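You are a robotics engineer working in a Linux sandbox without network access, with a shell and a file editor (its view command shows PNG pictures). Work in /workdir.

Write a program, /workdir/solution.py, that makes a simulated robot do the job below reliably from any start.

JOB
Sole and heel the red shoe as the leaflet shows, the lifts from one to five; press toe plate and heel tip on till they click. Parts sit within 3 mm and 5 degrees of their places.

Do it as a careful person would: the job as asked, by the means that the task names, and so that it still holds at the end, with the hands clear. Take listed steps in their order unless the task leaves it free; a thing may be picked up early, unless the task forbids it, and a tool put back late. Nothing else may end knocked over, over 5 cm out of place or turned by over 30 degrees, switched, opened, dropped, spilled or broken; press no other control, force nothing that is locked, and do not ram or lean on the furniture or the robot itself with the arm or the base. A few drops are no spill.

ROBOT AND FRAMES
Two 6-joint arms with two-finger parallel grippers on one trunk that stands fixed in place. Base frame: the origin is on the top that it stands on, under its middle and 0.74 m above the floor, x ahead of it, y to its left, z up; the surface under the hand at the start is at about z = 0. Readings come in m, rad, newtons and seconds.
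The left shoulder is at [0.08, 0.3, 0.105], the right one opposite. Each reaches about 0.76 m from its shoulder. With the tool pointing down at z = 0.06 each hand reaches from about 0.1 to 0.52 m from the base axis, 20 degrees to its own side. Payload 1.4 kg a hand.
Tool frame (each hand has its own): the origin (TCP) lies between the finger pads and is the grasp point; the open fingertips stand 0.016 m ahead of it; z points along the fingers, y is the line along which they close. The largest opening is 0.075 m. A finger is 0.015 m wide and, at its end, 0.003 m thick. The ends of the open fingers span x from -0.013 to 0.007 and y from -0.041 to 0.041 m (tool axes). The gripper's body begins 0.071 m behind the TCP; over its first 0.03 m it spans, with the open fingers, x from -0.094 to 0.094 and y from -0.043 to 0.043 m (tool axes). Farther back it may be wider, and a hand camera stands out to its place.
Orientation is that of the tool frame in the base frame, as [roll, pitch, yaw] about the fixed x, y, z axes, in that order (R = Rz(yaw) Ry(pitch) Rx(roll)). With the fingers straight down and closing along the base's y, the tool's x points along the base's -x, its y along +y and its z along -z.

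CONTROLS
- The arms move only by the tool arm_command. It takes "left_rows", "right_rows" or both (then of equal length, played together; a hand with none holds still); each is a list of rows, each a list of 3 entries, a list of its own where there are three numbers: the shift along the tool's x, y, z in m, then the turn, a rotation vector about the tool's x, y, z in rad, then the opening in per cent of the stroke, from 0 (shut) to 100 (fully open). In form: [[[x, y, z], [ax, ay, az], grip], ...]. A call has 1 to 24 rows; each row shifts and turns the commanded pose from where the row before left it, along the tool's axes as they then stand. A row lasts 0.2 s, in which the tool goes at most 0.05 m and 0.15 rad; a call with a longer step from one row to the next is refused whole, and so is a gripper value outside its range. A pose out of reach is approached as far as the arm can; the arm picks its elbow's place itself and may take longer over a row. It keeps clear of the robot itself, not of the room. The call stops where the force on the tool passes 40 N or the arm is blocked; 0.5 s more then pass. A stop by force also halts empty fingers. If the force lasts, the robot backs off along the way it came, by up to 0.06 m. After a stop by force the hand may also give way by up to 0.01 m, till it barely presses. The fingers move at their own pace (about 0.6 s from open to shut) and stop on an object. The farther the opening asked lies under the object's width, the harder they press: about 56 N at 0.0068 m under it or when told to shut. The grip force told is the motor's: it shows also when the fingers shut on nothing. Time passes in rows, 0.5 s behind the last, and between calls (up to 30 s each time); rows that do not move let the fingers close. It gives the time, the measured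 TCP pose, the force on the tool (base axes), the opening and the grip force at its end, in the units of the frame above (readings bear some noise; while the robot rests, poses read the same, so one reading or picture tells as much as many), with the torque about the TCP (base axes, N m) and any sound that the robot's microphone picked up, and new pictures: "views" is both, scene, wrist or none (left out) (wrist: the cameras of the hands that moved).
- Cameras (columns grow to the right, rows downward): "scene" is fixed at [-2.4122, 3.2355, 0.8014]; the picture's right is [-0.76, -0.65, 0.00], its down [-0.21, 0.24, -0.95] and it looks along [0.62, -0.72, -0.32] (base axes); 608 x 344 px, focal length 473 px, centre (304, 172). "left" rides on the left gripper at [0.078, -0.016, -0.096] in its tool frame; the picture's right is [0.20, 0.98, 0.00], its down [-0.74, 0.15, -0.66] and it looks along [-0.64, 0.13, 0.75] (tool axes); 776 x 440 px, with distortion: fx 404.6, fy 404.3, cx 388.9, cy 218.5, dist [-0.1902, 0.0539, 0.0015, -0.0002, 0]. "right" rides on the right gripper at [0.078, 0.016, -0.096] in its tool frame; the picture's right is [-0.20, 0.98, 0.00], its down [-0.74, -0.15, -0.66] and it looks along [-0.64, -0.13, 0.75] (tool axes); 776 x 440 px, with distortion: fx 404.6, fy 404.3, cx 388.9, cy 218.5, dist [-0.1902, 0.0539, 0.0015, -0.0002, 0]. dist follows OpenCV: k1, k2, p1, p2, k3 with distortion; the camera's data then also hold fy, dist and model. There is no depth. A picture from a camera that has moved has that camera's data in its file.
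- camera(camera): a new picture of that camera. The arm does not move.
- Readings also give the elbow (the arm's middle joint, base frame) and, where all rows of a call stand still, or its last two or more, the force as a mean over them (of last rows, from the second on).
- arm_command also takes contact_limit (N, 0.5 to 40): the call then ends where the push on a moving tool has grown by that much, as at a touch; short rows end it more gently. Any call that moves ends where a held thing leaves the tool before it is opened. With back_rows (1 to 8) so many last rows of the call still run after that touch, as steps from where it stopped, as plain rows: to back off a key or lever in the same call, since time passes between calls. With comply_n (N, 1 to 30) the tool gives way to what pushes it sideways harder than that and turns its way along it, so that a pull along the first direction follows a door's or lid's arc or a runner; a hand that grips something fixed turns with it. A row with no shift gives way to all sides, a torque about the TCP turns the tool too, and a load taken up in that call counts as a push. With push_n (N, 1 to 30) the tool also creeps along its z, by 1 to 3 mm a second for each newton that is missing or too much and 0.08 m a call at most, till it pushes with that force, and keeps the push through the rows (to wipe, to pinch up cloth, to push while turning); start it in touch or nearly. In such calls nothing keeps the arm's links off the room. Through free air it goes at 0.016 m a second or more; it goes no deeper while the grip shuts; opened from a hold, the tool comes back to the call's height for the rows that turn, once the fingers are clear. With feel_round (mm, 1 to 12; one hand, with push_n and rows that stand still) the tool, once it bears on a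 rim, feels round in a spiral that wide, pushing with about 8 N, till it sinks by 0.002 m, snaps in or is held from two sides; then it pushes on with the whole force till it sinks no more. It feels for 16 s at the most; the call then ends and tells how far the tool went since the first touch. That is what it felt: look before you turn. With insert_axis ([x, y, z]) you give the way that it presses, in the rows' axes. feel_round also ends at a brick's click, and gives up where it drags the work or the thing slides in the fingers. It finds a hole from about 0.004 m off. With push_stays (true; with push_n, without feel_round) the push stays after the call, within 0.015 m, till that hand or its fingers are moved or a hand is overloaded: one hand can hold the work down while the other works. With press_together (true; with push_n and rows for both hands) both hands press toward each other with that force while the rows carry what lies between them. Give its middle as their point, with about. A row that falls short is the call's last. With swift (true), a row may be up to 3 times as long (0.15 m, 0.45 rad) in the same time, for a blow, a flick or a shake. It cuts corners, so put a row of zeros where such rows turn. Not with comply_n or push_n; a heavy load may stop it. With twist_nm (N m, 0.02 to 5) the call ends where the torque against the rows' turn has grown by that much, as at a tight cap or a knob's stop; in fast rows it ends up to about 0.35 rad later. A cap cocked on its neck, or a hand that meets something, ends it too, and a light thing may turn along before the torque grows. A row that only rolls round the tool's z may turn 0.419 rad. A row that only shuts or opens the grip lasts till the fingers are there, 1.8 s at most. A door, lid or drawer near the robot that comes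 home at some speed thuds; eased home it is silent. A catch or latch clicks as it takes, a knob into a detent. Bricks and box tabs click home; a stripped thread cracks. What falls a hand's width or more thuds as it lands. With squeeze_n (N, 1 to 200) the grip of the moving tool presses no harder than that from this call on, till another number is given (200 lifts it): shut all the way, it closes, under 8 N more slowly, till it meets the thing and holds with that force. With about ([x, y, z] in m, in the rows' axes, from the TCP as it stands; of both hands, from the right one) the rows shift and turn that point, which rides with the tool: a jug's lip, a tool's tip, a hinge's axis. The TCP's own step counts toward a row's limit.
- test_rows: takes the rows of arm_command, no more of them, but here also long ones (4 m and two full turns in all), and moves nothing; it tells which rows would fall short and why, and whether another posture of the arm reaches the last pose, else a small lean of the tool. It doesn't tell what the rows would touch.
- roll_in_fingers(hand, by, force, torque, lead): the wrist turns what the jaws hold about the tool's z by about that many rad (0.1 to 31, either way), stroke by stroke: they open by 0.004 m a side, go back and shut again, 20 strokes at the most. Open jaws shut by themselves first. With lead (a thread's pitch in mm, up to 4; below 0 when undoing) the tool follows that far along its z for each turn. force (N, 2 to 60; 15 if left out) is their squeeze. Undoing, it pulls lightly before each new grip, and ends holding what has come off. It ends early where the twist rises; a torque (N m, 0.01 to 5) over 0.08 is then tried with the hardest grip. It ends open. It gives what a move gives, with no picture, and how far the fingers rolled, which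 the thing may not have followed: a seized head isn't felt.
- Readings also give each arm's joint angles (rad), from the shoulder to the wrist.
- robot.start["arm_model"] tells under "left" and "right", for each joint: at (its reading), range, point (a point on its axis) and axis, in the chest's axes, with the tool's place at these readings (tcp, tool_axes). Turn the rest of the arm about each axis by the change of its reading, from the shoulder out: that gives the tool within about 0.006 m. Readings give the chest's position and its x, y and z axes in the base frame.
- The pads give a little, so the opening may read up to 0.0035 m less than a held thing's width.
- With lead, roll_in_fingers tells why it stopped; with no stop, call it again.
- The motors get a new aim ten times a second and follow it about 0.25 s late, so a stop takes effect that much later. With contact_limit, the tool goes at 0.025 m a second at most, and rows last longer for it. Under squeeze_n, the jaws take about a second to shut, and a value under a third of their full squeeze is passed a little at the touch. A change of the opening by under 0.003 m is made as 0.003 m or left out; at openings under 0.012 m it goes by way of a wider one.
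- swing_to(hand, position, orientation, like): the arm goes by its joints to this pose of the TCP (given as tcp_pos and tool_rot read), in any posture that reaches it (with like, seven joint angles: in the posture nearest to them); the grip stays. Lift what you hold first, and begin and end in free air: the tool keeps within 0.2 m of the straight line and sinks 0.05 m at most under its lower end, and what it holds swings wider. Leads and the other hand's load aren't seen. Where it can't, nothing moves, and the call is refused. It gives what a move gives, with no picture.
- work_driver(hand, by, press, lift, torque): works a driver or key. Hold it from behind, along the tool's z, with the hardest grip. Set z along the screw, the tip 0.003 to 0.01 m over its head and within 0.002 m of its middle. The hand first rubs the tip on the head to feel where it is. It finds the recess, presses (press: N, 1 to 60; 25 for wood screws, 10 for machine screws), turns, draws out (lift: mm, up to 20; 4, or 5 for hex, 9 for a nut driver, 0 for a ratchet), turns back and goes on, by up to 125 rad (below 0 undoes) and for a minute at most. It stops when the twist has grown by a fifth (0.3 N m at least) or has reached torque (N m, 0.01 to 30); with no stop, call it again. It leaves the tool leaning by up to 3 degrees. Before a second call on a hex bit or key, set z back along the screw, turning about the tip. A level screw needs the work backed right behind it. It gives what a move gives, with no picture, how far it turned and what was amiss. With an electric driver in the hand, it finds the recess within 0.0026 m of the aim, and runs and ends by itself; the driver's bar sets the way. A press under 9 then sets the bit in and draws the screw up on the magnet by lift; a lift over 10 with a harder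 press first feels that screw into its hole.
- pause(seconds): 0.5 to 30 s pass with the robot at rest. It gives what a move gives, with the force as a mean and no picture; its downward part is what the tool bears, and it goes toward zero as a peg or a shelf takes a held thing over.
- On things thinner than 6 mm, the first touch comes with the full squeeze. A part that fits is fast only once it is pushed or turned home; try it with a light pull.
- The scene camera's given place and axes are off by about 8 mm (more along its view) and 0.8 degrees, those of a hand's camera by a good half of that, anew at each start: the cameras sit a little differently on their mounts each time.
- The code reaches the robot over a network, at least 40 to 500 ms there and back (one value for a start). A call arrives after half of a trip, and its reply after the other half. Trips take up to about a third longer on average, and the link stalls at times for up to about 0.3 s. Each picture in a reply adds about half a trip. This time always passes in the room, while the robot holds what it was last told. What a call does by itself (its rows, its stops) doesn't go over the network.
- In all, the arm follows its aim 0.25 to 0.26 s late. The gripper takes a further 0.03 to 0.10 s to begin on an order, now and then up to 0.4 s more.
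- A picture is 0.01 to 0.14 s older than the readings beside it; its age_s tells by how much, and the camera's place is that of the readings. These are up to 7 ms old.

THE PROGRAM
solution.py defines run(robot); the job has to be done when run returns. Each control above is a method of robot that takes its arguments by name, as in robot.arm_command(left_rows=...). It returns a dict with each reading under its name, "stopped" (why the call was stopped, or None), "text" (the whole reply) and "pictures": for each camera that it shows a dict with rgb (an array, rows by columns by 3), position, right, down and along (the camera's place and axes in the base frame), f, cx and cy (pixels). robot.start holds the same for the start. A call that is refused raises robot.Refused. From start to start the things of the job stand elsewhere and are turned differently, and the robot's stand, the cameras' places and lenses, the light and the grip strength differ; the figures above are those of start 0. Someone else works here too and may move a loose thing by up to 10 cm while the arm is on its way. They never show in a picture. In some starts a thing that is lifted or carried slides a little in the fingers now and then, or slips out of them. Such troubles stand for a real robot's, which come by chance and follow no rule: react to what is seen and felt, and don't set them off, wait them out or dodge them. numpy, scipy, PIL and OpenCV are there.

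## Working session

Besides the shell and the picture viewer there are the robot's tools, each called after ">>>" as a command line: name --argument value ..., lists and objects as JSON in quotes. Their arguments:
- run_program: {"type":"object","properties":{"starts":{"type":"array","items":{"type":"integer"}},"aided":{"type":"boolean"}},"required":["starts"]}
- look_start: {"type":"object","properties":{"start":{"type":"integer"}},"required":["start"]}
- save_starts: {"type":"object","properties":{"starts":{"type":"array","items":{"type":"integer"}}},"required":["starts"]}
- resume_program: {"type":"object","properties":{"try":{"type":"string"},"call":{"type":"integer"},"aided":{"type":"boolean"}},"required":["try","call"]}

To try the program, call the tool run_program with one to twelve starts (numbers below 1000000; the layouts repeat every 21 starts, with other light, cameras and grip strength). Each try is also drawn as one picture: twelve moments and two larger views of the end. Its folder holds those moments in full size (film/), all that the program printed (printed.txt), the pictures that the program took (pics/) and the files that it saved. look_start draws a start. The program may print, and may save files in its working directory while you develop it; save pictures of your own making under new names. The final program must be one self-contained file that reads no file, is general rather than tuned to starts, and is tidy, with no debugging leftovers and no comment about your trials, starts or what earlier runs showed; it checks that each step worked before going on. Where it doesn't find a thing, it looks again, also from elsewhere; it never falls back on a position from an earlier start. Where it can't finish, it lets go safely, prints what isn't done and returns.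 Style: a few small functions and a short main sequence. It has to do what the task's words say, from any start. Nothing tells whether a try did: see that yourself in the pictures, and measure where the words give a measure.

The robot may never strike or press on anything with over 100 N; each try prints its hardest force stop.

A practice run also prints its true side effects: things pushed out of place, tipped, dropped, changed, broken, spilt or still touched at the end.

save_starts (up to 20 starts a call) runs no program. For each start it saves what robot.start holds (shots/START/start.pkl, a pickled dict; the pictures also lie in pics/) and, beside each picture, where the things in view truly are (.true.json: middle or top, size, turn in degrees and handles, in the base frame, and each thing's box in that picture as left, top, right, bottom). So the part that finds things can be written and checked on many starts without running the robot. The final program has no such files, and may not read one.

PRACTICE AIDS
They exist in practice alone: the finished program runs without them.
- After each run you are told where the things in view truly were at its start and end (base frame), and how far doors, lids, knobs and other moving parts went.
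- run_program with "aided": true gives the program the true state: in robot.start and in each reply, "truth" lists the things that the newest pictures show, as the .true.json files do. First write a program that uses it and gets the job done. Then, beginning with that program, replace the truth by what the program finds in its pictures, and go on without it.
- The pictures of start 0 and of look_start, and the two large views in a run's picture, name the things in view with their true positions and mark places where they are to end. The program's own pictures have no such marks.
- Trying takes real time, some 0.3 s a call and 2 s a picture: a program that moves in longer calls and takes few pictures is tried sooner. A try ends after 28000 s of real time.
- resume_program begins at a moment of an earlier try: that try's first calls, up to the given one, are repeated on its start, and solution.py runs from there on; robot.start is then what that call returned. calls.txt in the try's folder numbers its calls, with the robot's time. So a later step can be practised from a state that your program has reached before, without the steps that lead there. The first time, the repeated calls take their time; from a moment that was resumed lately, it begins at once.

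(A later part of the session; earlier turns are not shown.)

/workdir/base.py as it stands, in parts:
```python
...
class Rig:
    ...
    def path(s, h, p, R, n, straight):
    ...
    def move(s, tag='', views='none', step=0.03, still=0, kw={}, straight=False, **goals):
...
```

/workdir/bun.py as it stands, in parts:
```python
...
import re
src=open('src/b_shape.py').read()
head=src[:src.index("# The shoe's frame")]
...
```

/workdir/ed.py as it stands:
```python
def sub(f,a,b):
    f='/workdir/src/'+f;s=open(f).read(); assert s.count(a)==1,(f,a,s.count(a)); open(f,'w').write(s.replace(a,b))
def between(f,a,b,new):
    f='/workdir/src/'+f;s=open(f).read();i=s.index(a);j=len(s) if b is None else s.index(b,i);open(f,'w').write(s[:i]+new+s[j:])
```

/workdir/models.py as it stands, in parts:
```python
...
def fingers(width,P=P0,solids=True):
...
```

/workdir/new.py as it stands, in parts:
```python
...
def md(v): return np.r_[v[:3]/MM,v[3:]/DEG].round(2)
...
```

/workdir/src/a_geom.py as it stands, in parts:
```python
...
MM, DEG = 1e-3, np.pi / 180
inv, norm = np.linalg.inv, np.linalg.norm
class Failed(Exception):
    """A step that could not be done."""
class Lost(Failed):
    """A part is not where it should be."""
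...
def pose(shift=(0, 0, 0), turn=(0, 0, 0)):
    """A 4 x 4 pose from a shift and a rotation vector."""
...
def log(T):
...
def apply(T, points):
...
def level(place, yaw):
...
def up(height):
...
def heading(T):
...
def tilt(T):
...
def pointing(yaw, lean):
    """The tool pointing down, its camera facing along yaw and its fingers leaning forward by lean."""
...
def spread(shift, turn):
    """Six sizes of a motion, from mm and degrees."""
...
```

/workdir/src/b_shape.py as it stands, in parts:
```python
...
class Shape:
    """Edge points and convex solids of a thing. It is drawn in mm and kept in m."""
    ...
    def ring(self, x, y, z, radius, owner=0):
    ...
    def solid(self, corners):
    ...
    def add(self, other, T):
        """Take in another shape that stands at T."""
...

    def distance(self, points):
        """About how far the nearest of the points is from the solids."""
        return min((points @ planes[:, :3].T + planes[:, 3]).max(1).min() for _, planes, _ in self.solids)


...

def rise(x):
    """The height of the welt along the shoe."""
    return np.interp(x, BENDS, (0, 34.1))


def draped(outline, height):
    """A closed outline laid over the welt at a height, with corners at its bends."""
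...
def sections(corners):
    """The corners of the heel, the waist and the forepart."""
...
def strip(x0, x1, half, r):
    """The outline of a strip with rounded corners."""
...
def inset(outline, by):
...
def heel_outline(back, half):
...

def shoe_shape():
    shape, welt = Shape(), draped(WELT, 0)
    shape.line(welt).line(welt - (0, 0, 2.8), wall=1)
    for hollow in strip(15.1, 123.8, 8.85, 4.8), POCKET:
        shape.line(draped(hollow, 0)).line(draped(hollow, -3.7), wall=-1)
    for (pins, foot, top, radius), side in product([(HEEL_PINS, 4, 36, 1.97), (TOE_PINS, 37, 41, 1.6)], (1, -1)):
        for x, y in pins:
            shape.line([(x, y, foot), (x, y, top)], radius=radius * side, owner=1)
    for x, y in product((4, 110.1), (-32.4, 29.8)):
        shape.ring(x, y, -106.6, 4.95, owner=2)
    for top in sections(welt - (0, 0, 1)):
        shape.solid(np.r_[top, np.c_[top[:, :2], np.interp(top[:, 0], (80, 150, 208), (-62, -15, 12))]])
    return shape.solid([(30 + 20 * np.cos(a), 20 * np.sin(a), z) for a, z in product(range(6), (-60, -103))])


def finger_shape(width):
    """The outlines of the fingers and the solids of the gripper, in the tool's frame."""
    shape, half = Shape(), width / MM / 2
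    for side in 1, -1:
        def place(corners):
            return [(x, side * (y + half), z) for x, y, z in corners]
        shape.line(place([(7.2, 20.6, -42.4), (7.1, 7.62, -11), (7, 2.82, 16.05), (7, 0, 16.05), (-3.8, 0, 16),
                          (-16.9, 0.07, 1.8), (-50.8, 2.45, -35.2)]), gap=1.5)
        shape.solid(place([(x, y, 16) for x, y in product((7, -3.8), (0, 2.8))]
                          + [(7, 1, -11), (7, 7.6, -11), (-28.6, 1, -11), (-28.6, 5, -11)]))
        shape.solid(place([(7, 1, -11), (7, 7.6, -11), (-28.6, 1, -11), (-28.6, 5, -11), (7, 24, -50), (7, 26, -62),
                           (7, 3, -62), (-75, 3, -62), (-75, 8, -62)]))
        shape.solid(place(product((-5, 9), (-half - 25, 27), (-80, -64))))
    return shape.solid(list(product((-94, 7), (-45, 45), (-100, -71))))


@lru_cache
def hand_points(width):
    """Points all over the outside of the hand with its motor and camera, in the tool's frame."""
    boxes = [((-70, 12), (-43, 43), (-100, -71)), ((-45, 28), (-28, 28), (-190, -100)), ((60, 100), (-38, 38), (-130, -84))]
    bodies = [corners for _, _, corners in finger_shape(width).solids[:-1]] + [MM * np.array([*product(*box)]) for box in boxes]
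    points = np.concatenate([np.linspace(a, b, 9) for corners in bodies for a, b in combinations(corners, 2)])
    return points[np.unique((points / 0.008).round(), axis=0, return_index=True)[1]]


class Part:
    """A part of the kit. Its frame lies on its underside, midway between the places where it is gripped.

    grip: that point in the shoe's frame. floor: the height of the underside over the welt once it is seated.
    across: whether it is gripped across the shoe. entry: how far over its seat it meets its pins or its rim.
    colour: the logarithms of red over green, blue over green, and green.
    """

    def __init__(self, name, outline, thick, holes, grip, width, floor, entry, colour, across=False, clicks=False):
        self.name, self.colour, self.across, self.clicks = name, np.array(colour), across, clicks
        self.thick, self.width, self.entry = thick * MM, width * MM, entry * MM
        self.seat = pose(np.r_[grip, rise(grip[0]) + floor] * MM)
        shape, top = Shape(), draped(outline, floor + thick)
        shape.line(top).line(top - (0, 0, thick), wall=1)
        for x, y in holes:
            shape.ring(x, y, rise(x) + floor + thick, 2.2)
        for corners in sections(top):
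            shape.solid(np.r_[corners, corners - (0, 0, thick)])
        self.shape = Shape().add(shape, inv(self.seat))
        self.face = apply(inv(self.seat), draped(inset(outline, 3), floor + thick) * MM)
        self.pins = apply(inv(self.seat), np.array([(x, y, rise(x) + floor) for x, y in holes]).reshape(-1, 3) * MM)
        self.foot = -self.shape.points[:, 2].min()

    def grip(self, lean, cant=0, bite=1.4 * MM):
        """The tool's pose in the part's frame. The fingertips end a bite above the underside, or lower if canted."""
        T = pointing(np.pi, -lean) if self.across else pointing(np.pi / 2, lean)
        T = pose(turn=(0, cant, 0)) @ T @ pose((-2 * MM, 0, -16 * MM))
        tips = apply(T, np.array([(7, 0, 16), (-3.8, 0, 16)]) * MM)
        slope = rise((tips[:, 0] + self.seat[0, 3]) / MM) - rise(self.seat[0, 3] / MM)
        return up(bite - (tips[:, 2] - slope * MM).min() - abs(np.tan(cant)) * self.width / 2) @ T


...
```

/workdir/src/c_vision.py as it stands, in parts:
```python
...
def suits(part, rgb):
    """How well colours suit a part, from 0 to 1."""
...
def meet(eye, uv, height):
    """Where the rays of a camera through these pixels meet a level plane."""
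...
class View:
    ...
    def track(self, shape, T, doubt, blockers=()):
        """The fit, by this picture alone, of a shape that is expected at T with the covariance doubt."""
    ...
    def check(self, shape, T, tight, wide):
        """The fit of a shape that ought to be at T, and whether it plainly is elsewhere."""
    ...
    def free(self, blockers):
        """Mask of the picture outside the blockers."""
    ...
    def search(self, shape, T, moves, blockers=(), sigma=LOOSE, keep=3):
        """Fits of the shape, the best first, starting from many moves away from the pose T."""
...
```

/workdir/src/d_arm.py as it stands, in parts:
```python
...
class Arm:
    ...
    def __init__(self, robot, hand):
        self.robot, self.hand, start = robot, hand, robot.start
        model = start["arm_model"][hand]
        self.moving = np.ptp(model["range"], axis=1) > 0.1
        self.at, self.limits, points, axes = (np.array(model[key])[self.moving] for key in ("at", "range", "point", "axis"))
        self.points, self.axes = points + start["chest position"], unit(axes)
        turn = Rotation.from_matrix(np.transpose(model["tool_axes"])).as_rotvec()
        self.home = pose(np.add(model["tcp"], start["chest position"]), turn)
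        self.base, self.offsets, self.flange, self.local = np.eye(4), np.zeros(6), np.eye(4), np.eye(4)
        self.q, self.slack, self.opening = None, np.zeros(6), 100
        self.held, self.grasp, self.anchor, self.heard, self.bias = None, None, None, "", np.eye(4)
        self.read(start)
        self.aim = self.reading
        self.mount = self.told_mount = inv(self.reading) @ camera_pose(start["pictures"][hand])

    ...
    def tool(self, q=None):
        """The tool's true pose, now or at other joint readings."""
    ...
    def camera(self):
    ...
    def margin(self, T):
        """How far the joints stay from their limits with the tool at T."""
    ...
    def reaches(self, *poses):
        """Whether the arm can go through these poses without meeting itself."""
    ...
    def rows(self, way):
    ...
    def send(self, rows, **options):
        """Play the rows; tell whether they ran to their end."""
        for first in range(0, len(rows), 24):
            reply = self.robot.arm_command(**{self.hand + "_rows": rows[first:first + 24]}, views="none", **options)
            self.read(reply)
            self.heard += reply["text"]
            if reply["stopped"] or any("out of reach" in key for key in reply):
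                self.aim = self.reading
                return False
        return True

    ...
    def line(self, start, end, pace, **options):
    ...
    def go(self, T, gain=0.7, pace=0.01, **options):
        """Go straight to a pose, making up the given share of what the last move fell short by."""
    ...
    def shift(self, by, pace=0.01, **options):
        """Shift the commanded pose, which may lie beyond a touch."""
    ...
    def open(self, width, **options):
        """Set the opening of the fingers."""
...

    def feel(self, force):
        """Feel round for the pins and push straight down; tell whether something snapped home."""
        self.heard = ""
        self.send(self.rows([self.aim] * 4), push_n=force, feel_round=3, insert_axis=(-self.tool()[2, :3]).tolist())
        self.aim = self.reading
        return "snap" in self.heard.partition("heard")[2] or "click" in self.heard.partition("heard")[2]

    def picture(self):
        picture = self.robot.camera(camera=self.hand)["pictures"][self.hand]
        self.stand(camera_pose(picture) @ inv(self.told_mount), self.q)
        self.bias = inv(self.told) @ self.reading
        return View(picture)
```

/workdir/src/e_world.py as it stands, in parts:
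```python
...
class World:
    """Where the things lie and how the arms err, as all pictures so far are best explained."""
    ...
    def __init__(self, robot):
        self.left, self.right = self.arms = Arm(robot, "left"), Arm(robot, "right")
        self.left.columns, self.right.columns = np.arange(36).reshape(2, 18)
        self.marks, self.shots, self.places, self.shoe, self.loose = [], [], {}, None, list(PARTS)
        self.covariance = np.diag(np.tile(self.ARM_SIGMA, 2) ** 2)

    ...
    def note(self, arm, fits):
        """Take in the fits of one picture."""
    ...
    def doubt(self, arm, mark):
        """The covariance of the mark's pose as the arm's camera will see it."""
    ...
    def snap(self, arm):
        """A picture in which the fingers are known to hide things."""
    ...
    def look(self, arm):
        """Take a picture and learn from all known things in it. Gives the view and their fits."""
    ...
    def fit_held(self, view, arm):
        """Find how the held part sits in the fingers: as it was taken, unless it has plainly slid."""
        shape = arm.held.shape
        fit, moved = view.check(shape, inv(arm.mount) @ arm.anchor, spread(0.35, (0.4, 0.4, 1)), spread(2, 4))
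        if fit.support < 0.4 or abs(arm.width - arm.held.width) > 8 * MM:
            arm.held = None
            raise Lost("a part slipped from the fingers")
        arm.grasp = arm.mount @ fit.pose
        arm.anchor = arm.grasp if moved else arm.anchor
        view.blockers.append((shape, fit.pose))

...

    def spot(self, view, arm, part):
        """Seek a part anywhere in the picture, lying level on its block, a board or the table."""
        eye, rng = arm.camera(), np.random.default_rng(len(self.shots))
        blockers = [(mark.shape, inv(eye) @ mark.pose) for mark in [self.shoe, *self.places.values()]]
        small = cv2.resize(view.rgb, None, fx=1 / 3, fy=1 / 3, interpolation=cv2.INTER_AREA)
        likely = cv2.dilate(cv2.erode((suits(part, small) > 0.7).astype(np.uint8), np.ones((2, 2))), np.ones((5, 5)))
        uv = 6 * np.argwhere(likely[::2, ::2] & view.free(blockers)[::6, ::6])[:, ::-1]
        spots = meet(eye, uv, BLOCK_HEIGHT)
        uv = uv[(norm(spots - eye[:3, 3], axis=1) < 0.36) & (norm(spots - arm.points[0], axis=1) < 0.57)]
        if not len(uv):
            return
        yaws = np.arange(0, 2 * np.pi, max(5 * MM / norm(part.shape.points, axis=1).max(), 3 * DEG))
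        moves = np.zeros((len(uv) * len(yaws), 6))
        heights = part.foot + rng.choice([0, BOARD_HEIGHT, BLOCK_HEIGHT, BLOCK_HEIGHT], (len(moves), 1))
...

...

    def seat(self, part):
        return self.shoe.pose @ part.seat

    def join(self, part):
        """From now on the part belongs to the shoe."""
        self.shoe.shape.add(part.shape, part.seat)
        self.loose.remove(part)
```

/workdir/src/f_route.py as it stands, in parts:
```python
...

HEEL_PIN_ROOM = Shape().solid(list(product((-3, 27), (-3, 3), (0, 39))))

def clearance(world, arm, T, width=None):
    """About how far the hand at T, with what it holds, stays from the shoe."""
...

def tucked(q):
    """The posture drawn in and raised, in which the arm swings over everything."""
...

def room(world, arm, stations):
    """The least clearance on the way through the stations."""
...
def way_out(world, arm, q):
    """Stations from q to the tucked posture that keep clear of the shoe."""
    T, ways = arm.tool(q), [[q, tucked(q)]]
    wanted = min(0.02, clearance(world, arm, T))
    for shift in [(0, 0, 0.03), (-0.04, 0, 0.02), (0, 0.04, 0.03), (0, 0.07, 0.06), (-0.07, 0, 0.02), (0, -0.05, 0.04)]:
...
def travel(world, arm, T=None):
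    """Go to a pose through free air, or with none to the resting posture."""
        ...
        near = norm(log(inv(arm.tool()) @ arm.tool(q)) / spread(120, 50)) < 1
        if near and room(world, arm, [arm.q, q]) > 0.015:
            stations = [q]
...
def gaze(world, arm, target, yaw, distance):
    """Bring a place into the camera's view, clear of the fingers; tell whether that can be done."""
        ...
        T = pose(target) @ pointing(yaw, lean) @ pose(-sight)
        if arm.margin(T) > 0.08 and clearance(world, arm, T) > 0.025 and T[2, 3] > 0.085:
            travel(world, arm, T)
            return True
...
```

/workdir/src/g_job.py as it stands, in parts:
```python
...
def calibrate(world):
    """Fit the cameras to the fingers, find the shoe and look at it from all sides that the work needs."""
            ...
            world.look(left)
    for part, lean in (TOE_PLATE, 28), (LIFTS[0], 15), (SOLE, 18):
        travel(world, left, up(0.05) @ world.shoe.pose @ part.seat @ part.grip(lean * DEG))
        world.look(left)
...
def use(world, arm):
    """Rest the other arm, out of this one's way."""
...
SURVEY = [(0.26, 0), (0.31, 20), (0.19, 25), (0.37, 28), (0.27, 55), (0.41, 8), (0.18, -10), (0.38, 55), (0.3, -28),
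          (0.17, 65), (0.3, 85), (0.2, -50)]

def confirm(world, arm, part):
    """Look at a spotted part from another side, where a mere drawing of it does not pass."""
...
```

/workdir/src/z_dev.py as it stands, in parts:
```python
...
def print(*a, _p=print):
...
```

```bash
cd /workdir; rm -rf old_src2; cp -r src old_src2; cat > /tmp/e.py <<'EOF'
import sys; sys.path.insert(0,'/workdir')
from ed import *
between('b_shape.py','    def distance(self, points):','def rise(x):','''    def distances(self, points):
        """About how far each of the points is from the solids."""
        return np.min([(points @ planes[:, :3].T + planes[:, 3]).max(1) for _, planes, _ in self.solids], axis=0)


# The shoe's frame: the origin is the foot of the rear heel pin, x points to the toe, z up.
BENDS, SHOE_HEIGHT, BLOCK_HEIGHT, BOARD_HEIGHT = (42.1, 114), 118.7 * MM, 20 * MM, 8 * MM
HEEL_PINS, TOE_PINS = [(0, 0), (24, 0)], [(189.2, 4.6), (189.2, -16.5)]
WELT = [(-22.2, -0.6), (-21.8, -5.3), (-20.9, -10), (-15.7, -15), (-7.1, -18.8), (1.9, -21.3), (11.5, -23.4),
        (23.7, -24.4), (38.4, -25), (62.4, -24.7), (74.8, -27.3), (102.1, -34.5), (121, -38.9), (136, -41.1),
        (148, -40.3), (161.9, -38.7), (174.2, -36.4), (187.9, -31.4), (197.3, -26.5), (202.9, -21.5), (205.7, -15.9),
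        (206.5, -6.4), (205.6, 3.1), (202.5, 9.2), (195.9, 15.7), (184.6, 22.1), (173, 27.5), (160.6, 31.1),
        (148.5, 33.9), (135.7, 36.3), (120.5, 35.9), (104, 34.1), (89.5, 32.1), (62.5, 27.7), (38.2, 26.5),
        (23.7, 25.2), (11.5, 23.4), (1.9, 20.8), (-6.4, 17.9), (-14, 14.3), (-19, 10.4), (-21.3, 6.5)]
POCKET = [(128.8, -26.8), (131.8, -29.7), (145.8, -29.2), (160, -27.6), (170.8, -25.6), (179.4, -22.7), (181.4, -20.7),
          (181.4, 10.6), (180, 13.1), (171, 17.4), (160.4, 20.7), (146.4, 24), (134.8, 26.2), (131.1, 25.6),
          (128.9, 23.4)]
TOE = [(181.1, -32.2), (189.6, -28.7), (196.7, -24.8), (201.5, -20.5), (204.2, -15.5), (205, -6.2), (204.1, 2.8),
       (201.4, 8.2), (194.3, 14.9), (181.2, 22.3)]
HEEL = [(0.005, 0.06), (0.019, 0.274), (0.06, 0.421), (0.137, 0.568), (0.252, 0.708), (0.396, 0.838), (0.538, 0.937),
        (0.747, 0.984), (1, 1)]


''')
sub('b_shape.py','(0, 34.1))','(0, 33.9))')
between('b_shape.py','def shoe_shape():','def finger_shape','''def boxes(*spans):
    """A shape of boxes, each given by its spans along x, y and z."""
    shape = Shape()
    for span in spans:
        shape.solid(list(product(*span)))
    return shape


def shoe_shape():
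    shape, welt = boxes(((-6, 120), (-43, 40), (-119, -108))), draped(WELT, 0)
    shape.line(welt).line(welt - (0, 0, 3.85), wall=1)
    for hollow in strip(15, 123.9, 8.8, 4.6), POCKET:
        shape.line(draped(hollow, 0)).line(draped(hollow, -3.8), wall=-1)
    for (pins, foot, top, radius), side in product([(HEEL_PINS, 4, 36, 1.95), (TOE_PINS, 37, 41, 1.45)], (1, -1)):
        for x, y in pins:
            shape.line([(x, y, foot), (x, y, top)], radius=radius * side, owner=1)
    for x, y in product((3.9, 110.1), (-32.5, 29.5)):
        shape.ring(x, y, -106.8, 4.95, owner=2)
    for top in sections(welt - (0, 0, 1)):
        shape.solid(np.r_[top, np.c_[top[:, :2], np.interp(top[:, 0], (80, 150, 208), (-62, -15, 12))]])
    return shape.solid([(30 + 20 * np.cos(a), 20 * np.sin(a), z) for a, z in product(range(6), (-60, -103))])


PINS = boxes(((-2, 2), (-2, 2), (0, 39)), ((22, 26), (-2, 2), (0, 39)))
SOLE_BOARD = boxes(((-130, 130), (-115, 115), (0, 8)), ((-100, -60), (43, 77), (0, 20)), ((34, 84), (39, 80), (0, 54)),
                   ((-103, -90), (-67, -33), (0, 20)), ((-7, -1), (-67, -33), (0, 54)), ((38, 64), (-63, -37), (0, 20)),
                   ((104, 118), (-64, -36), (0, 20)))
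HEEL_BOARD = boxes(((-88, 88), (-125, 125), (0, 8)),
                   *[((x - 17, x + 17), (y - 13, y + 13), (0, 20)) for x, y in product((-46, 46), (-85, 0, 85))])


''')
between('b_shape.py','@lru_cache',None,'''@lru_cache
def hand_points(width):
    """Points all over the hand with its motor and camera, in the tool's frame, and the room that each one needs."""
    body = boxes(((-70, 12), (-43, 43), (-100, -71)), ((-45, 28), (-28, 28), (-190, -100)), ((60, 100), (-38, 38), (-130, -84)))
    solids = finger_shape(width).solids[:-1] + body.solids
    points = np.concatenate([np.linspace(a, b, 13) for _, _, corners in solids for a, b in combinations(corners, 2)])
    cells = (points / np.where(points[:, 2:] > 0, 0.002, 0.009)).round()
    points = points[np.unique(np.c_[cells, points[:, 2] > 0], axis=0, return_index=True)[1]]
    return points, np.interp(points[:, 2], (-0.05, 0.005), (0.007, 0.0015))


Grip = namedtuple("Grip", "pose hold width")
BITE = 1.4 * MM


class Part:
    """A part of the kit. Its frame lies on its underside, at the first of its holds.

    floor: the height of the underside over the welt once it is seated.
    holds: places in the shoe's frame where it can be pinched, and whether across the shoe. It is set by the first.
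    entry, rim: how far over its seat it meets its pins, and then a rim or further pins.
    colour: the logarithms of red over green, blue over green, and green.
    home: its board and its place on that.
    """

    def __init__(self, name, outline, thick, floor, holes, holds, entry, rim, colour, home, clicks=False):
        self.name, self.colour, self.clicks, self.across = name, np.array(colour), clicks, holds[0][2]
        self.thick, self.entry, self.rim = thick * MM, entry * MM, rim * MM

        def underside(x, y):
            return np.array([x, y, rise(x) + floor]) * MM

        self.seat = pose(underside(*holds[0][:2]))
        shape, top = Shape(), draped(outline, floor + thick)
        shape.line(top).line(top - (0, 0, thick), wall=1)
        for x, y in holes:
            shape.ring(x, y, rise(x) + floor + thick, 2.15 if clicks else 2.5)
        for corners in sections(top):
            shape.solid(np.r_[corners, corners - (0, 0, thick)])
        self.shape = Shape().add(shape, inv(self.seat))
        self.face = apply(inv(self.seat), draped(inset(outline, 3), floor + thick) * MM)
        self.pins = np.array([underside(x, y) - self.seat[:3, 3] for x, y in holes]).reshape(-1, 3)
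        self.foot = -self.shape.points[:, 2].min()
        self.board, self.home = home[0], pose((home[1] * MM, home[2] * MM, BLOCK_HEIGHT + self.foot))
        self.holds = [self.pinch(inv(self.seat) @ level(underside(x, y), np.pi if across else np.pi / 2))
                      for x, y, across in holds]

    def pinch(self, frame):
        """Centre a frame between fingers that close along its y; give it with the width there."""
        points = apply(inv(frame), self.shape.points)
        sides = points[np.abs(points[:, 0]) < 5 * MM, 1]
        return frame @ pose((0, (sides.min() + sides.max()) / 2, 0)), np.ptp(sides)

    def grip(self, lean, cant=0, hold=0, turn=0):
        """The tool's pose in the part's frame. The fingertips end a bite above the underside, or lower if canted."""
        frame, width = self.holds[hold]
        T = frame @ level((0, 0, 0), turn) @ pose(turn=(cant, 0, 0)) @ pointing(0, lean) @ pose((-2 * MM, 0, -16 * MM))
        x, _, z = apply(self.seat @ T, np.array([(7, 0, 16), (-3.8, 0, 16)]) * MM).T - self.seat[:3, 3:] * [[0], [0], [1]]
        over = z - (rise(x / MM) - rise(self.seat[0, 3] / MM)) * MM
        return Grip(up(BITE - over.min() - abs(np.tan(cant)) * width / 2) @ T, frame, width)

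    def setting_grips(self):
        """The grips in which it can be set, the best first."""
        return [self.grip((-lean if self.across else lean) * DEG) for lean in (15, 18, 21, 24, 28, 32, 12)]


def heel_part(name, back, half, thick, floor, holes, colour, home):
    return Part(name, heel_outline(back, half), thick, floor, holes, [((38 + back) / 2, 0, False), (30, 0, True)],
                39.3 - floor, 2, colour, (HEEL_BOARD, *home), clicks=not holes)


SHANK = Part("shank", strip(16.1, 122.8, 7.9, 3.8), 3.45, -3.8, HEEL_PINS[1:], [(58, 0, True), (90, 0, True), (33, 0, True)],
             43.1, 3.8, (-0.03, 0.04, 4.95), (SOLE_BOARD, -65.3, -49.6))
CORK = Part("cork filler", inset(POCKET, 1.2), 3.65, -3.8, [], [(155, -3, False), (142, -2, True)],
            3.8, 3.8, (0.39, -0.56, 4.6), (SOLE_BOARD, 52.5, -49.3))
SOLE = Part("sole", inset(WELT, -0.5), 4.87, 0.15, HEEL_PINS + TOE_PINS, [(58, 1.2, True), (33, 0.6, True)],
            39.2, 9, (0.27, -0.4, 5.05), (SOLE_BOARD, -35, 63.4))
TOE_PLATE = Part("toe plate", TOE, 4.05, 5.15, TOE_PINS, [(193, -6, False), (184, -5, True)],
                 4, 0, (0.26, -1.4, 4.55), (SOLE_BOARD, 112.8, -49.6), clicks=True)
LIFTS = [heel_part("lift 1", -23, 25, 5.9, 5.15, HEEL_PINS, (0.63, -0.56, 3.9), (42.3, 0)),
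         heel_part("lift 2", -21.7, 23.8, 5.9, 11.15, HEEL_PINS, (0.1, -0.19, 5.26), (-49.3, -85.5)),
         heel_part("lift 3", -20.5, 22.6, 5.9, 17.2, HEEL_PINS, (1.24, -0.17, 3.75), (-49.6, 85)),
         heel_part("lift 4", -19.4, 21.65, 5.9, 23.2, HEEL_PINS, (0.32, -0.49, 4.88), (43.3, -85.3)),
         heel_part("lift 5", -18.1, 20.4, 5.9, 29.25, HEEL_PINS, (0.02, -0.02, 4.7), (-48.6, 0))]
HEEL_TIP = heel_part("heel tip", -17.1, 19.2, 6.35, 35.4, [], (0.06, 0.1, 2.95), (44, 85.2))
HEEL_PARTS = [*LIFTS, HEEL_TIP]
PARTS = [SHANK, CORK, SOLE, TOE_PLATE, *HEEL_PARTS]
''')
# ---- arm
sub('d_arm.py','self.held, self.grasp, self.anchor, self.heard, self.bias = None, None, None, "", np.eye(4)',
 'self.held, self.grasp, self.anchor, self.span = None, None, None, 0\n        self.heard, self.bias = "", np.eye(4)')
sub('d_arm.py','''            self.heard += reply["text"]
            if reply["stopped"] or any("out of reach" in key for key in reply):
                self.aim = self.reading
                return False
''','''            self.heard += str(reply.get("heard", ""))
            stopped = reply["stopped"] or any("out of reach" in key for key in reply)
            self.aim = self.reading if stopped else self.aim
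            if self.held and self.width < self.span - 9 * MM:
                raise Lost(f"The {self.held.name} slipped from the fingers.")
            if stopped:
                return False
''')
between('d_arm.py','    def feel(self','    def picture','''    def press(self, force):
        """Push straight down, feeling round for the way in."""
        self.send(self.rows([self.aim] * 4), push_n=force, feel_round=3, insert_axis=(-self.tool()[2, :3]).tolist())
        self.aim = self.reading

''')
# ---- world
sub('e_world.py','''        self.marks, self.shots, self.places, self.shoe, self.loose = [], [], {}, None, list(PARTS)
''','''        self.marks, self.shots, self.shoe, self.boards = [], [], None, {}
        self.loose, self.places, self.last, self.blocked = list(PARTS), {}, {}, []
''')
sub('e_world.py','''        if fit.support < 0.4 or abs(arm.width - arm.held.width) > 8 * MM:
            arm.held = None
            raise Lost("a part slipped from the fingers")
''','''        if fit.support < 0.4:
            raise Lost(f"The {arm.held.name} does not show in the fingers.")
''')
between('e_world.py','    def spot(self, view','    def seat(self','''    def guesses(self, part, eye, uv):
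        """Batches of poses for a part that shows at these pixels: level, then tipped, leaning or on the shoe."""
        rng = np.random.default_rng(len(self.shots))
        yaws = np.arange(0, 2 * np.pi, max(5 * MM / norm(part.shape.points, axis=1).max(), 3 * DEG))
        kinds = [(part.foot + np.array([0, BOARD_HEIGHT, BLOCK_HEIGHT, BLOCK_HEIGHT]), 0, len(uv) * len(yaws)),
                 (np.linspace(0.005, 0.04), 16 * DEG, 150000), (np.linspace(0.12, 0.17), 12 * DEG, 150000)]
        for heights, sway, count in kinds[:3 if part in self.last else 1]:
            k = rng.permutation(max(count, len(uv) * len(yaws)))[:count]
            places = meet(eye, uv[k % len(uv)], rng.choice(heights, (count, 1)) + part.thick) - (0, 0, part.thick)
            turns = Rotation.from_euler("xyz", np.c_[sway * rng.normal(size=(count, 2)), yaws[k // len(uv) % len(yaws)]])
            by_shoe = self.shoe.shape.distances(apply(inv(self.shoe.pose), places)) < 0.045
            moves = np.c_[places, turns.as_rotvec()][by_shoe | (heights[0] < 0.1)]
            if len(moves) > 50:
                yield moves, heights[0] > 0.1

    def spot(self, view, arm, part):
        """Seek a part anywhere in the picture; tell whether it is there."""
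        eye = arm.camera()
        others = [(mark.shape, inv(eye) @ mark.pose) for mark in [self.shoe, *self.places.values()]]
        small = cv2.resize(view.rgb, None, fx=1 / 3, fy=1 / 3, interpolation=cv2.INTER_AREA)
        likely = cv2.dilate(cv2.erode((suits(part, small) > 0.7).astype(np.uint8), np.ones((2, 2))), np.ones((5, 5)))
        uv = 6 * np.argwhere(likely[::2, ::2] & view.free(others[1:])[::6, ::6])[:, ::-1]
        spots = meet(eye, uv, BLOCK_HEIGHT)
        uv = uv[(norm(spots - eye[:3, 3], axis=1) < 0.4) & (norm(spots - arm.points[0], axis=1) < 0.57)]
        for moves, on_shoe in self.guesses(part, eye, uv) if len(uv) else ():
            for fit in view.search(part.shape, inv(eye), moves, others[on_shoe:], keep=4):
                colour = view.colour(part, fit.pose, others[on_shoe:])
                rivals = [suits(other, colour) for other in HEEL_PARTS if part in HEEL_PARTS]
                if fit.support > 0.6 and fit.share > 0.7 and suits(part, colour) >= max([0.6, *rivals]):
                    self.place(part, eye @ fit.pose)
                    self.note(arm, {self.places[part]: fit})
                    return True
        return False

    def place(self, part, T, shift=10, turn=5):
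        """Expect a part at T. One that is low down and nearly level lies flat."""
        flat = tilt(T) < 5 * DEG and T[2, 3] < 0.05
        T = level(T[:3, 3], heading(T)) if flat else T
        self.places[part] = self.add(part.shape, T, spread(shift, (0.4, 0.4, turn) if flat else turn))

    def lay_out(self, part):
        """The first part found on its block tells where its board and the other parts on that are."""
        mark = self.places[part]
        if part.board not in self.boards and abs(mark.pose[2, 3] - part.home[2, 3]) < 5 * MM:
            self.boards[part.board] = Shape().add(part.board, inv(part.home)), mark
            for other in self.loose:
                if other.board is part.board and other is not part:
                    self.place(other, mark.pose @ inv(part.home) @ other.home, 3, 2)

    def forget(self, part):
        self.last[part] = self.places.pop(part).pose[:3, 3]

    def obstacles(self, spare=None):
        """The shapes and poses of all known things but the spared part."""
        things = [(self.shoe.shape, self.shoe), (PINS, self.shoe), *self.boards.values()] if self.shoe else []
        things += [(part.shape, mark) for part, mark in self.places.items() if part is not spare]
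        return [(shape, mark.pose) for shape, mark in things]

    def nearer(self, point):
        """The arms, first the one on whose side a point lies."""
        return self.arms if point[1] > 0.06 else self.arms[::-1]

''')
sub('e_world.py','''        self.loose.remove(part)''','''        self.loose.remove(part)
        self.places.pop(part, None)''')
# ---- routes
between('f_route.py','HEEL_PIN_ROOM =','def tucked','''def clearance(world, arm, T, width=None, spare=None):
    """About how much more room than they need the hand at T and what it holds have."""
    points, need = hand_points(round(arm.width if width is None else width, 3))
    if arm.held:
        load = apply(arm.grasp, arm.held.shape.points[::3])
        points, need = np.r_[points, load], np.r_[need, [1.5 * MM] * len(load)]
    points = apply(T, points)
    return (np.min([points[:, 2]] + [shape.distances(apply(inv(P), points)) for shape, P in world.obstacles(spare)], 0) - need).min()


''')
sub('f_route.py','that keep clear of the shoe','that keep clear of things')
sub('f_route.py','wanted = min(0.02, clearance(world, arm, T))','wanted = min(0.015, clearance(world, arm, T))')
sub('f_route.py','room(world, arm, [arm.q, q]) > 0.015','room(world, arm, [arm.q, q]) > 0.012')
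sub('f_route.py','''        if arm.margin(T) > 0.08 and clearance(world, arm, T) > 0.025 and T[2, 3] > 0.085:
''','''        if arm.margin(T) > 0.08 and T[2, 3] > 0.085 and clearance(world, arm, T) > 0.02:
''')
sub('g_job.py','''    for part, lean in (TOE_PLATE, 28), (LIFTS[0], 15), (SOLE, 18):
        travel(world, left, up(0.05) @ world.shoe.pose @ part.seat @ part.grip(lean * DEG))''','''    for part, lean in (TOE_PLATE, 28), (LIFTS[0], 15), (SOLE, -18):
        travel(world, left, up(0.05) @ world.seat(part) @ part.grip(lean * DEG).pose)''')
between('g_job.py','def confirm',None,'''def outward(arm, point):
    return np.arctan2(*(point - arm.points[0])[1::-1])


def confirm(world, part):
    """Look at a part where it is expected, from a side where a mere drawing of it does not pass."""
    mark = world.places[part]
    point = mark.pose[:3, 3]
    arm = world.left if point[2] > 0.1 else world.nearer(point)[0]
    use(world, arm)
    for turn in 20, -20, 50, -50:
        if gaze(world, arm, point, outward(arm, point) + turn * DEG, 0.22):
            fit = world.look(arm)[1].get(mark)
            if fit and fit.support > 0.6 and fit.share > 0.5:
                world.lay_out(part)
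                return True
    world.forget(part)
    return False


def seek(world, part):
    """Look around for a part, first where it was last."""
    hint = world.last.get(part, (world.right if part in HEEL_PARTS else world.left).points[0] + (0.26, 0, 0))
    stops = [(arm, arm.points[0] * (1, 1, 0) + reach * np.array([np.cos(pan), np.sin(pan), 0]), 0)
             for arm in world.arms for reach, pan in np.array(SURVEY) * (1, DEG)]
    stops.sort(key=lambda stop: norm(stop[1] - hint))
    if part in world.last:
        stops = [(world.nearer(hint)[0], hint * (1, 1, z), turn) for z, turn in [(1, 0), (0, 25), (0, -25)]] + stops
    for arm, point, turn in stops + [(arm, point, 35) for arm, point, _ in stops]:
        use(world, arm)
        if gaze(world, arm, point, outward(arm, point) + turn * DEG, 0.26):
            if world.spot(world.look(arm)[0], arm, part) and confirm(world, part):
                return
    raise Failed(f"the {part.name} is not to be seen")


def ease(world, arm, part, T, width):
    """How freely the hand stands at T and comes down to it: over 0 it can, and at 1 there is ample room."""
    joints = min(1, *[arm.margin(up(height) @ T) / 0.07 - 1 for height in (0, 0.015)])
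    if joints <= 0:
        return joints
    heights = (0.0025, 0.015, 0.03, 0.045)
    return min(joints, *[clearance(world, arm, up(height) @ T, width, part) / 0.001 for height in heights])


def options(world, part):
    """Groups of grips with their arm, the best first, and whether the part can be set in them."""
    arms = world.nearer(world.places[part].pose[:3, 3])
    if arms[0] is world.left:
        over = up(part.entry + 3 * MM) @ world.seat(part)
        yield world.left, sorted((grip for grip in part.setting_grips() if world.left.margin(over @ grip.pose) > 0.07),
                                 key=lambda grip: world.left.margin(over @ grip.pose) < 0.13), True
    for arm, cant, hold, turn in product(arms, (0, 8, -8, 15, -15), range(len(part.holds)), (0, np.pi)):
        yield arm, [part.grip(lean * DEG, cant * DEG, hold, turn) for lean in (15, 25, 5, -5, -15, -25)], False


def choose_grip(world, part):
    """The arm, grip and opening to take a part with, and whether it can then be set without a new grip."""
    rest = world.places[part].pose
    for arm, grips, direct in options(world, part):
        grips = [grip for grip in grips
                 if all(norm(log(inv(T) @ rest @ grip.hold) / spread(5, 10)) > 1 for T in world.blocked)]
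        for gap in 12 * MM, 6 * MM:
            eases = [ease(world, arm, part, rest @ grip.pose, min(grip.width + gap, 0.075)) for grip in grips]
            for k in np.argsort(np.negative(eases), kind="stable"):
                T = rest @ grips[k].pose
                if eases[k] > 0 and arm.reaches(up(0.02) @ T, pose((-0.004, 0, -0.003)) @ T):
                    return arm, grips[k], min(grips[k].width + gap, 0.075), direct
    raise Failed(f"the {part.name} lies out of reach")


def lift(world, arm):
    """Draw the hand straight up till it is clear."""
    T = arm.tool()
    height = next((h for h in (0.02, 0.035) if clearance(world, arm, up(h) @ T) > 0.004), 0.05)
    arm.go(up(height) @ T, gain=0)


def pick(world, arm, part, grip, opening):
    """Take a part from where it lies, looking on the way down."""
    mark = world.places[part]
    use(world, arm)
    wide = min(clearance(world, arm, up(h) @ mark.pose @ grip.pose, 0.075, part) for h in (0.015, 0.045)) > 0.004
    arm.open(0.075 if wide else opening)
    travel(world, arm, up(0.045) @ mark.pose @ grip.pose)
    for height in 0.015, 0.006, 0, 0, 0, 0:
        if mark not in world.look(arm)[1]:
            raise Lost(f"The {part.name} is not where it was.")
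        if np.abs(log(inv(arm.tool()) @ mark.pose @ grip.pose) / spread((1.2, 1.2, 0.6), 1.5)).max() < 1:
            break
        if height == 0.006:
            arm.open(opening)
        arm.go(up(height) @ mark.pose @ grip.pose, gain=1 if height > 0.01 else 0.7, contact_limit=12)
        if arm.force[2] > 11:
            world.blocked.append(mark.pose @ grip.hold)
            raise Lost(f"Something is in the way of the fingers at the {part.name}.")
    else:
        world.look(arm)
    arm.open(0, squeeze_n=10 if part is HEEL_TIP else 200)
    if abs(arm.width - grip.width) > 5 * MM:
        raise Lost(f"The fingers missed the {part.name}.")
    grasp = inv(arm.tool()) @ world.places.pop(part).pose
    arm.held, arm.span = part, grip.width
    arm.grasp = arm.anchor = pose((0, -(grasp @ grip.hold)[1, 3], 0)) @ grasp
    lift(world, arm)
    world.look(arm)


def let_go(world, arm):
    """Open the fingers a little and draw them up; expect the part where it was."""
    part, T = arm.held, arm.tool() @ arm.grasp
    arm.held = None
    arm.open(arm.width + 8 * MM)
    lift(world, arm)
    arm.open(0.075)
    return T


def set_down(world, arm):
    """Lay the held part on the table between the arms, turned so that the left hand takes it best."""
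    part, grip = arm.held, arm.held.setting_grips()[0]
    middle = apply(world.shoe.pose, np.array([0.095, -0.13, 0])) * (1, 1, 0) + (0, 0, part.foot)
    spots = [level(middle, heading(world.shoe.pose) + (15 + turn) * DEG) for turn in sorted(range(-180, 180, 15), key=abs)]
    spots = [T for T in spots if min(arm.margin(up(h) @ T @ inv(arm.grasp)) for h in (0, 0.03)) > 0.07]
    spot = max(spots or [arm.tool() @ arm.grasp], key=lambda T: min(world.left.margin(T @ grip.pose), 0.2))
    travel(world, arm, up(0.04) @ spot @ inv(arm.grasp))
    world.look(arm)
    arm.go(up(0.008) @ spot @ inv(arm.grasp), gain=1)
    arm.shift((0, 0, -0.016), pace=0.002, contact_limit=5)
    world.place(part, let_go(world, arm))
    world.look(arm)


# ---------------------------------------------------------------- setting parts

def miss(world, part, T):
    """How far a part at T lies beside its seat, how far over it at its pins, and how far over or under it anywhere."""
    points = np.r_[part.pins[:2], part.face]
    off = apply(inv(world.seat(part)) @ T, points) - points
    return norm(off[:, :2], axis=1).max(), off[:2, 2].max(), np.abs(off[:, 2]).max()


def align(world, part, aim, turns, **options):
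    """Bring the held part to a pose relative to its seat, looking after each move."""
    arm = world.left
    for _ in range(turns):
        arm.go(world.seat(part) @ aim @ inv(arm.grasp), **options)
        world.look(arm)
        beside, _, over = miss(world, part, arm.tool() @ arm.grasp @ inv(aim))
        if (beside < 0.6 * MM and over < 1.3 * MM) or arm.force[2] > 15:
            break
    return miss(world, part, arm.tool() @ arm.grasp)[1]


def thread(world, part):
    """Get the held part on to its pins, trying a little to each side if it stops on them; press home one that clicks."""
    arm, arm.heard = world.left, ""
    for attempt, (x, y) in enumerate(np.array([(0, 0), (0, 0), (0, 1), (0, -1), (1, 0), (-1, 0), (0, 2), (0, -2)]) * 0.8 * MM):
        align(world, part, pose((x, y, part.entry + 0.002)), 7)
        height = align(world, part, pose((x, y, part.entry - 0.004)), 1, gain=0.3, pace=0.002)
        if part.clicks and "snap" not in arm.heard:
            arm.press(30 if attempt else 25)
        if "snap" in arm.heard if part.clicks else height < part.entry - 0.0022:
            return True
        arm.go(up(part.entry + 0.006) @ world.seat(part) @ inv(arm.grasp), gain=part.clicks)
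        world.look(arm)
    return False


def insert(world, part):
    """Bring the held part over its seat, lower it on to it and let it go; tell whether it is home."""
    arm = world.left
    travel(world, arm, up(part.entry + 0.018) @ world.seat(part) @ inv(arm.grasp))
    world.look(arm)
    align(world, part, up(part.entry + 0.006), 1, gain=1)
    if part is HEEL_TIP:
        arm.open(0, squeeze_n=200)
        world.look(arm)
    if part is not CORK and not thread(world, part):
        set_down(world, arm)
        return False
    if not part.clicks:
        align(world, part, up(part.rim + 0.002), 1, gain=0.3, pace=0.004, contact_limit=12)
        align(world, part, up(part.rim + 0.002), 0 if part in LIFTS else 4, contact_limit=12)
        arm.go(world.seat(part) @ inv(arm.grasp), gain=0.3, pace=0.002)
    let_go(world, arm)
    return inspect(world, part) or part.clicks


def inspect(world, part):
    """Tell whether a part that was just let go sits in its seat; if not, expect it where it seems to be."""
    arm = world.left
    view = world.snap(arm)
    whole = Shape().add(world.shoe.shape, np.eye(4)).add(part.shape, part.seat)
    fit = view.track(whole, inv(arm.camera()) @ world.shoe.pose, 2 * world.doubt(arm, world.shoe))
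    if fit.support > 0.55:
        world.note(arm, {world.shoe: fit})
    fit, _ = view.check(part.shape, inv(arm.camera()) @ world.seat(part), spread((0.5, 0.5, 0.3), (0.3, 0.3, 1)), spread(2, 4))
    world.place(part, arm.camera() @ fit.pose, 3)
    return fit.support > 0.55 and seated(world, part)


def seated(world, part):
    beside, _, over = miss(world, part, world.places[part].pose)
    return beside < 2 * MM and over < 1.5 * MM


def nudge(world, part):
    """Push the raised edge of a part that lies askew on the rim of its hollow inward, so that it drops in."""
    arm, edge = world.left, part.shape.walls.any(1) & (np.abs(part.shape.points[:, 0]) < 0.04)
    points, sides = part.shape.points[edge], part.shape.walls[edge]
    off = apply(inv(world.seat(part)) @ world.places[part].pose, points) - points
    k = np.argmax((off * sides).sum(1) + off[:, 2] / 2)
    grip = max(part.setting_grips(), key=lambda grip: min(arm.margin(up(0.02) @ world.seat(part) @ pose(points[k]) @ grip.pose), 0.1))
    tip = np.abs(sides[k] @ grip.hold[:3, :2]) @ (5.5 * MM, 2.8 * MM)

    def at(out, height):
        return world.seat(part) @ pose(points[k] + (tip + out) * sides[k] + (0, 0, part.rim + height)) @ grip.pose

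    arm.open(0)
    travel(world, arm, at(0.009, 0.025))
    for out, height in (0.009, 0.006), (0.009, 0), (0.009, 0), (0.004, 0), (0.001, 0), (-0.002, 0):
        world.look(arm)
        arm.go(at(out, height), pace=0.002, contact_limit=12)
    lift(world, arm)
    arm.open(0.075)
    return inspect(world, part)


def advance(world, part):
    """Find the part and take the next step with it; tell whether it is home."""
    if not (part in world.places and confirm(world, part)):
        seek(world, part)
    beside, _, over = miss(world, part, world.places[part].pose)
    if seated(world, part) and not part.clicks:
        return True
    if part in (SHANK, CORK) and beside < 6 * MM and over < 6 * MM:
        return nudge(world, part)
    arm, grip, opening, direct = choose_grip(world, part)
    pick(world, arm, part, grip, opening)
    if direct:
        return insert(world, part)
    set_down(world, arm)
    return False


def recover(world, part):
    """After a miss or a slip: note where to look for the part, and get the hands clear."""
    for arm in world.arms:
        if arm.held:
            world.last[part] = (arm.tool() @ arm.grasp)[:3, 3]
            arm.held = None
            arm.open(arm.span + 8 * MM)
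        if clearance(world, arm, arm.tool()) < 0.012:
            arm.open(max(arm.width, 0.03))
            lift(world, arm)


def fit_part(world, part):
    for _ in range(12):
        try:
            if advance(world, part):
                return world.join(part)
        except Lost as trouble:
            print(trouble)
            recover(world, part)
    raise Failed(f"the {part.name} could not be set")


def run(robot):
    world = World(robot)
    try:
        calibrate(world)
        for part in PARTS:
            fit_part(world, part)
    except (Failed, robot.Refused) as trouble:
        print(f"Stopped: {trouble}. Not done: {', '.join(part.name for part in world.loose)}.")
    for arm in world.arms:
        travel(world, arm)
''')
EOF
python /tmp/e.py; cat > t8.py <<'EOF'
from new import *
for p in PARTS:
    print(p.name,[(md(log(f))[:3],round(w/MM,1)) for f,w in p.holds], md(log(p.setting_grips()[0].pose)))
print(len(hand_points(.05)[0]))
EOF
python t8.py
```

```text
shank [(array([0., 0., 0.]), np.float64(15.8)), (array([32.  ,  0.  , 15.09]), np.float64(15.8)), (array([-25. ,   0. ,  -7.5]), np.float64(15.8))] [ -6.07   0.    17.32 178.46  -0.    23.49]
cork filler [(array([ 0.12, -0.  ,  0.  ]), np.float64(50.2)), (array([-13.  ,   1.07,   0.  ]), np.float64(52.8))] [   0.12   -2.21   18.67 -119.27  119.27   15.7 ]
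sole [(array([0.  , 0.22, 0.  ]), np.float64(53.5)), (array([-25.  ,  -0.48,  -7.5 ]), np.float64(52.4))] [ -6.07   0.22  17.32 178.46  -0.    23.49]
toe plate [(array([ 0.03, -0.  ,  0.  ]), np.float64(23.8)), (array([-9.  ,  0.99,  0.  ]), np.float64(53.7))] [   0.03   -2.21   18.67 -119.27  119.27   15.7 ]
lift 1 [(array([ 0.15, -0.  ,  0.  ]), np.float64(60.7)), (array([22.5,  0. ,  0. ]), np.float64(49.8))] [   0.15   -2.21   18.67 -119.27  119.27   15.7 ]
lift 2 [(array([ 0.15, -0.  ,  0.  ]), np.float64(59.4)), (array([21.85,  0.  ,  0.  ]), np.float64(47.4))] [   0.15   -2.21   18.67 -119.27  119.27   15.7 ]
lift 3 [(array([ 0.15, -0.  ,  0.  ]), np.float64(58.2)), (array([21.25,  0.  ,  0.  ]), np.float64(45.0))] [   0.15   -2.21   18.67 -119.27  119.27   15.7 ]
lift 4 [(array([ 0.14, -0.  ,  0.  ]), np.float64(57.1)), (array([20.7,  0. ,  0. ]), np.float64(43.2))] [   0.14   -2.21   18.67 -119.27  119.27   15.7 ]
lift 5 [(array([ 0.14, -0.  ,  0.  ]), np.float64(55.8)), (array([20.05,  0.  ,  0.  ]), np.float64(40.7))] [   0.14   -2.21   18.67 -119.27  119.27   15.7 ]
heel tip [(array([ 0.14, -0.  ,  0.  ]), np.float64(54.8)), (array([19.55,  0.  ,  0.  ]), np.float64(38.2))] [   0.14   -2.21   18.67 -119.27  119.27   15.7 ]
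987
```

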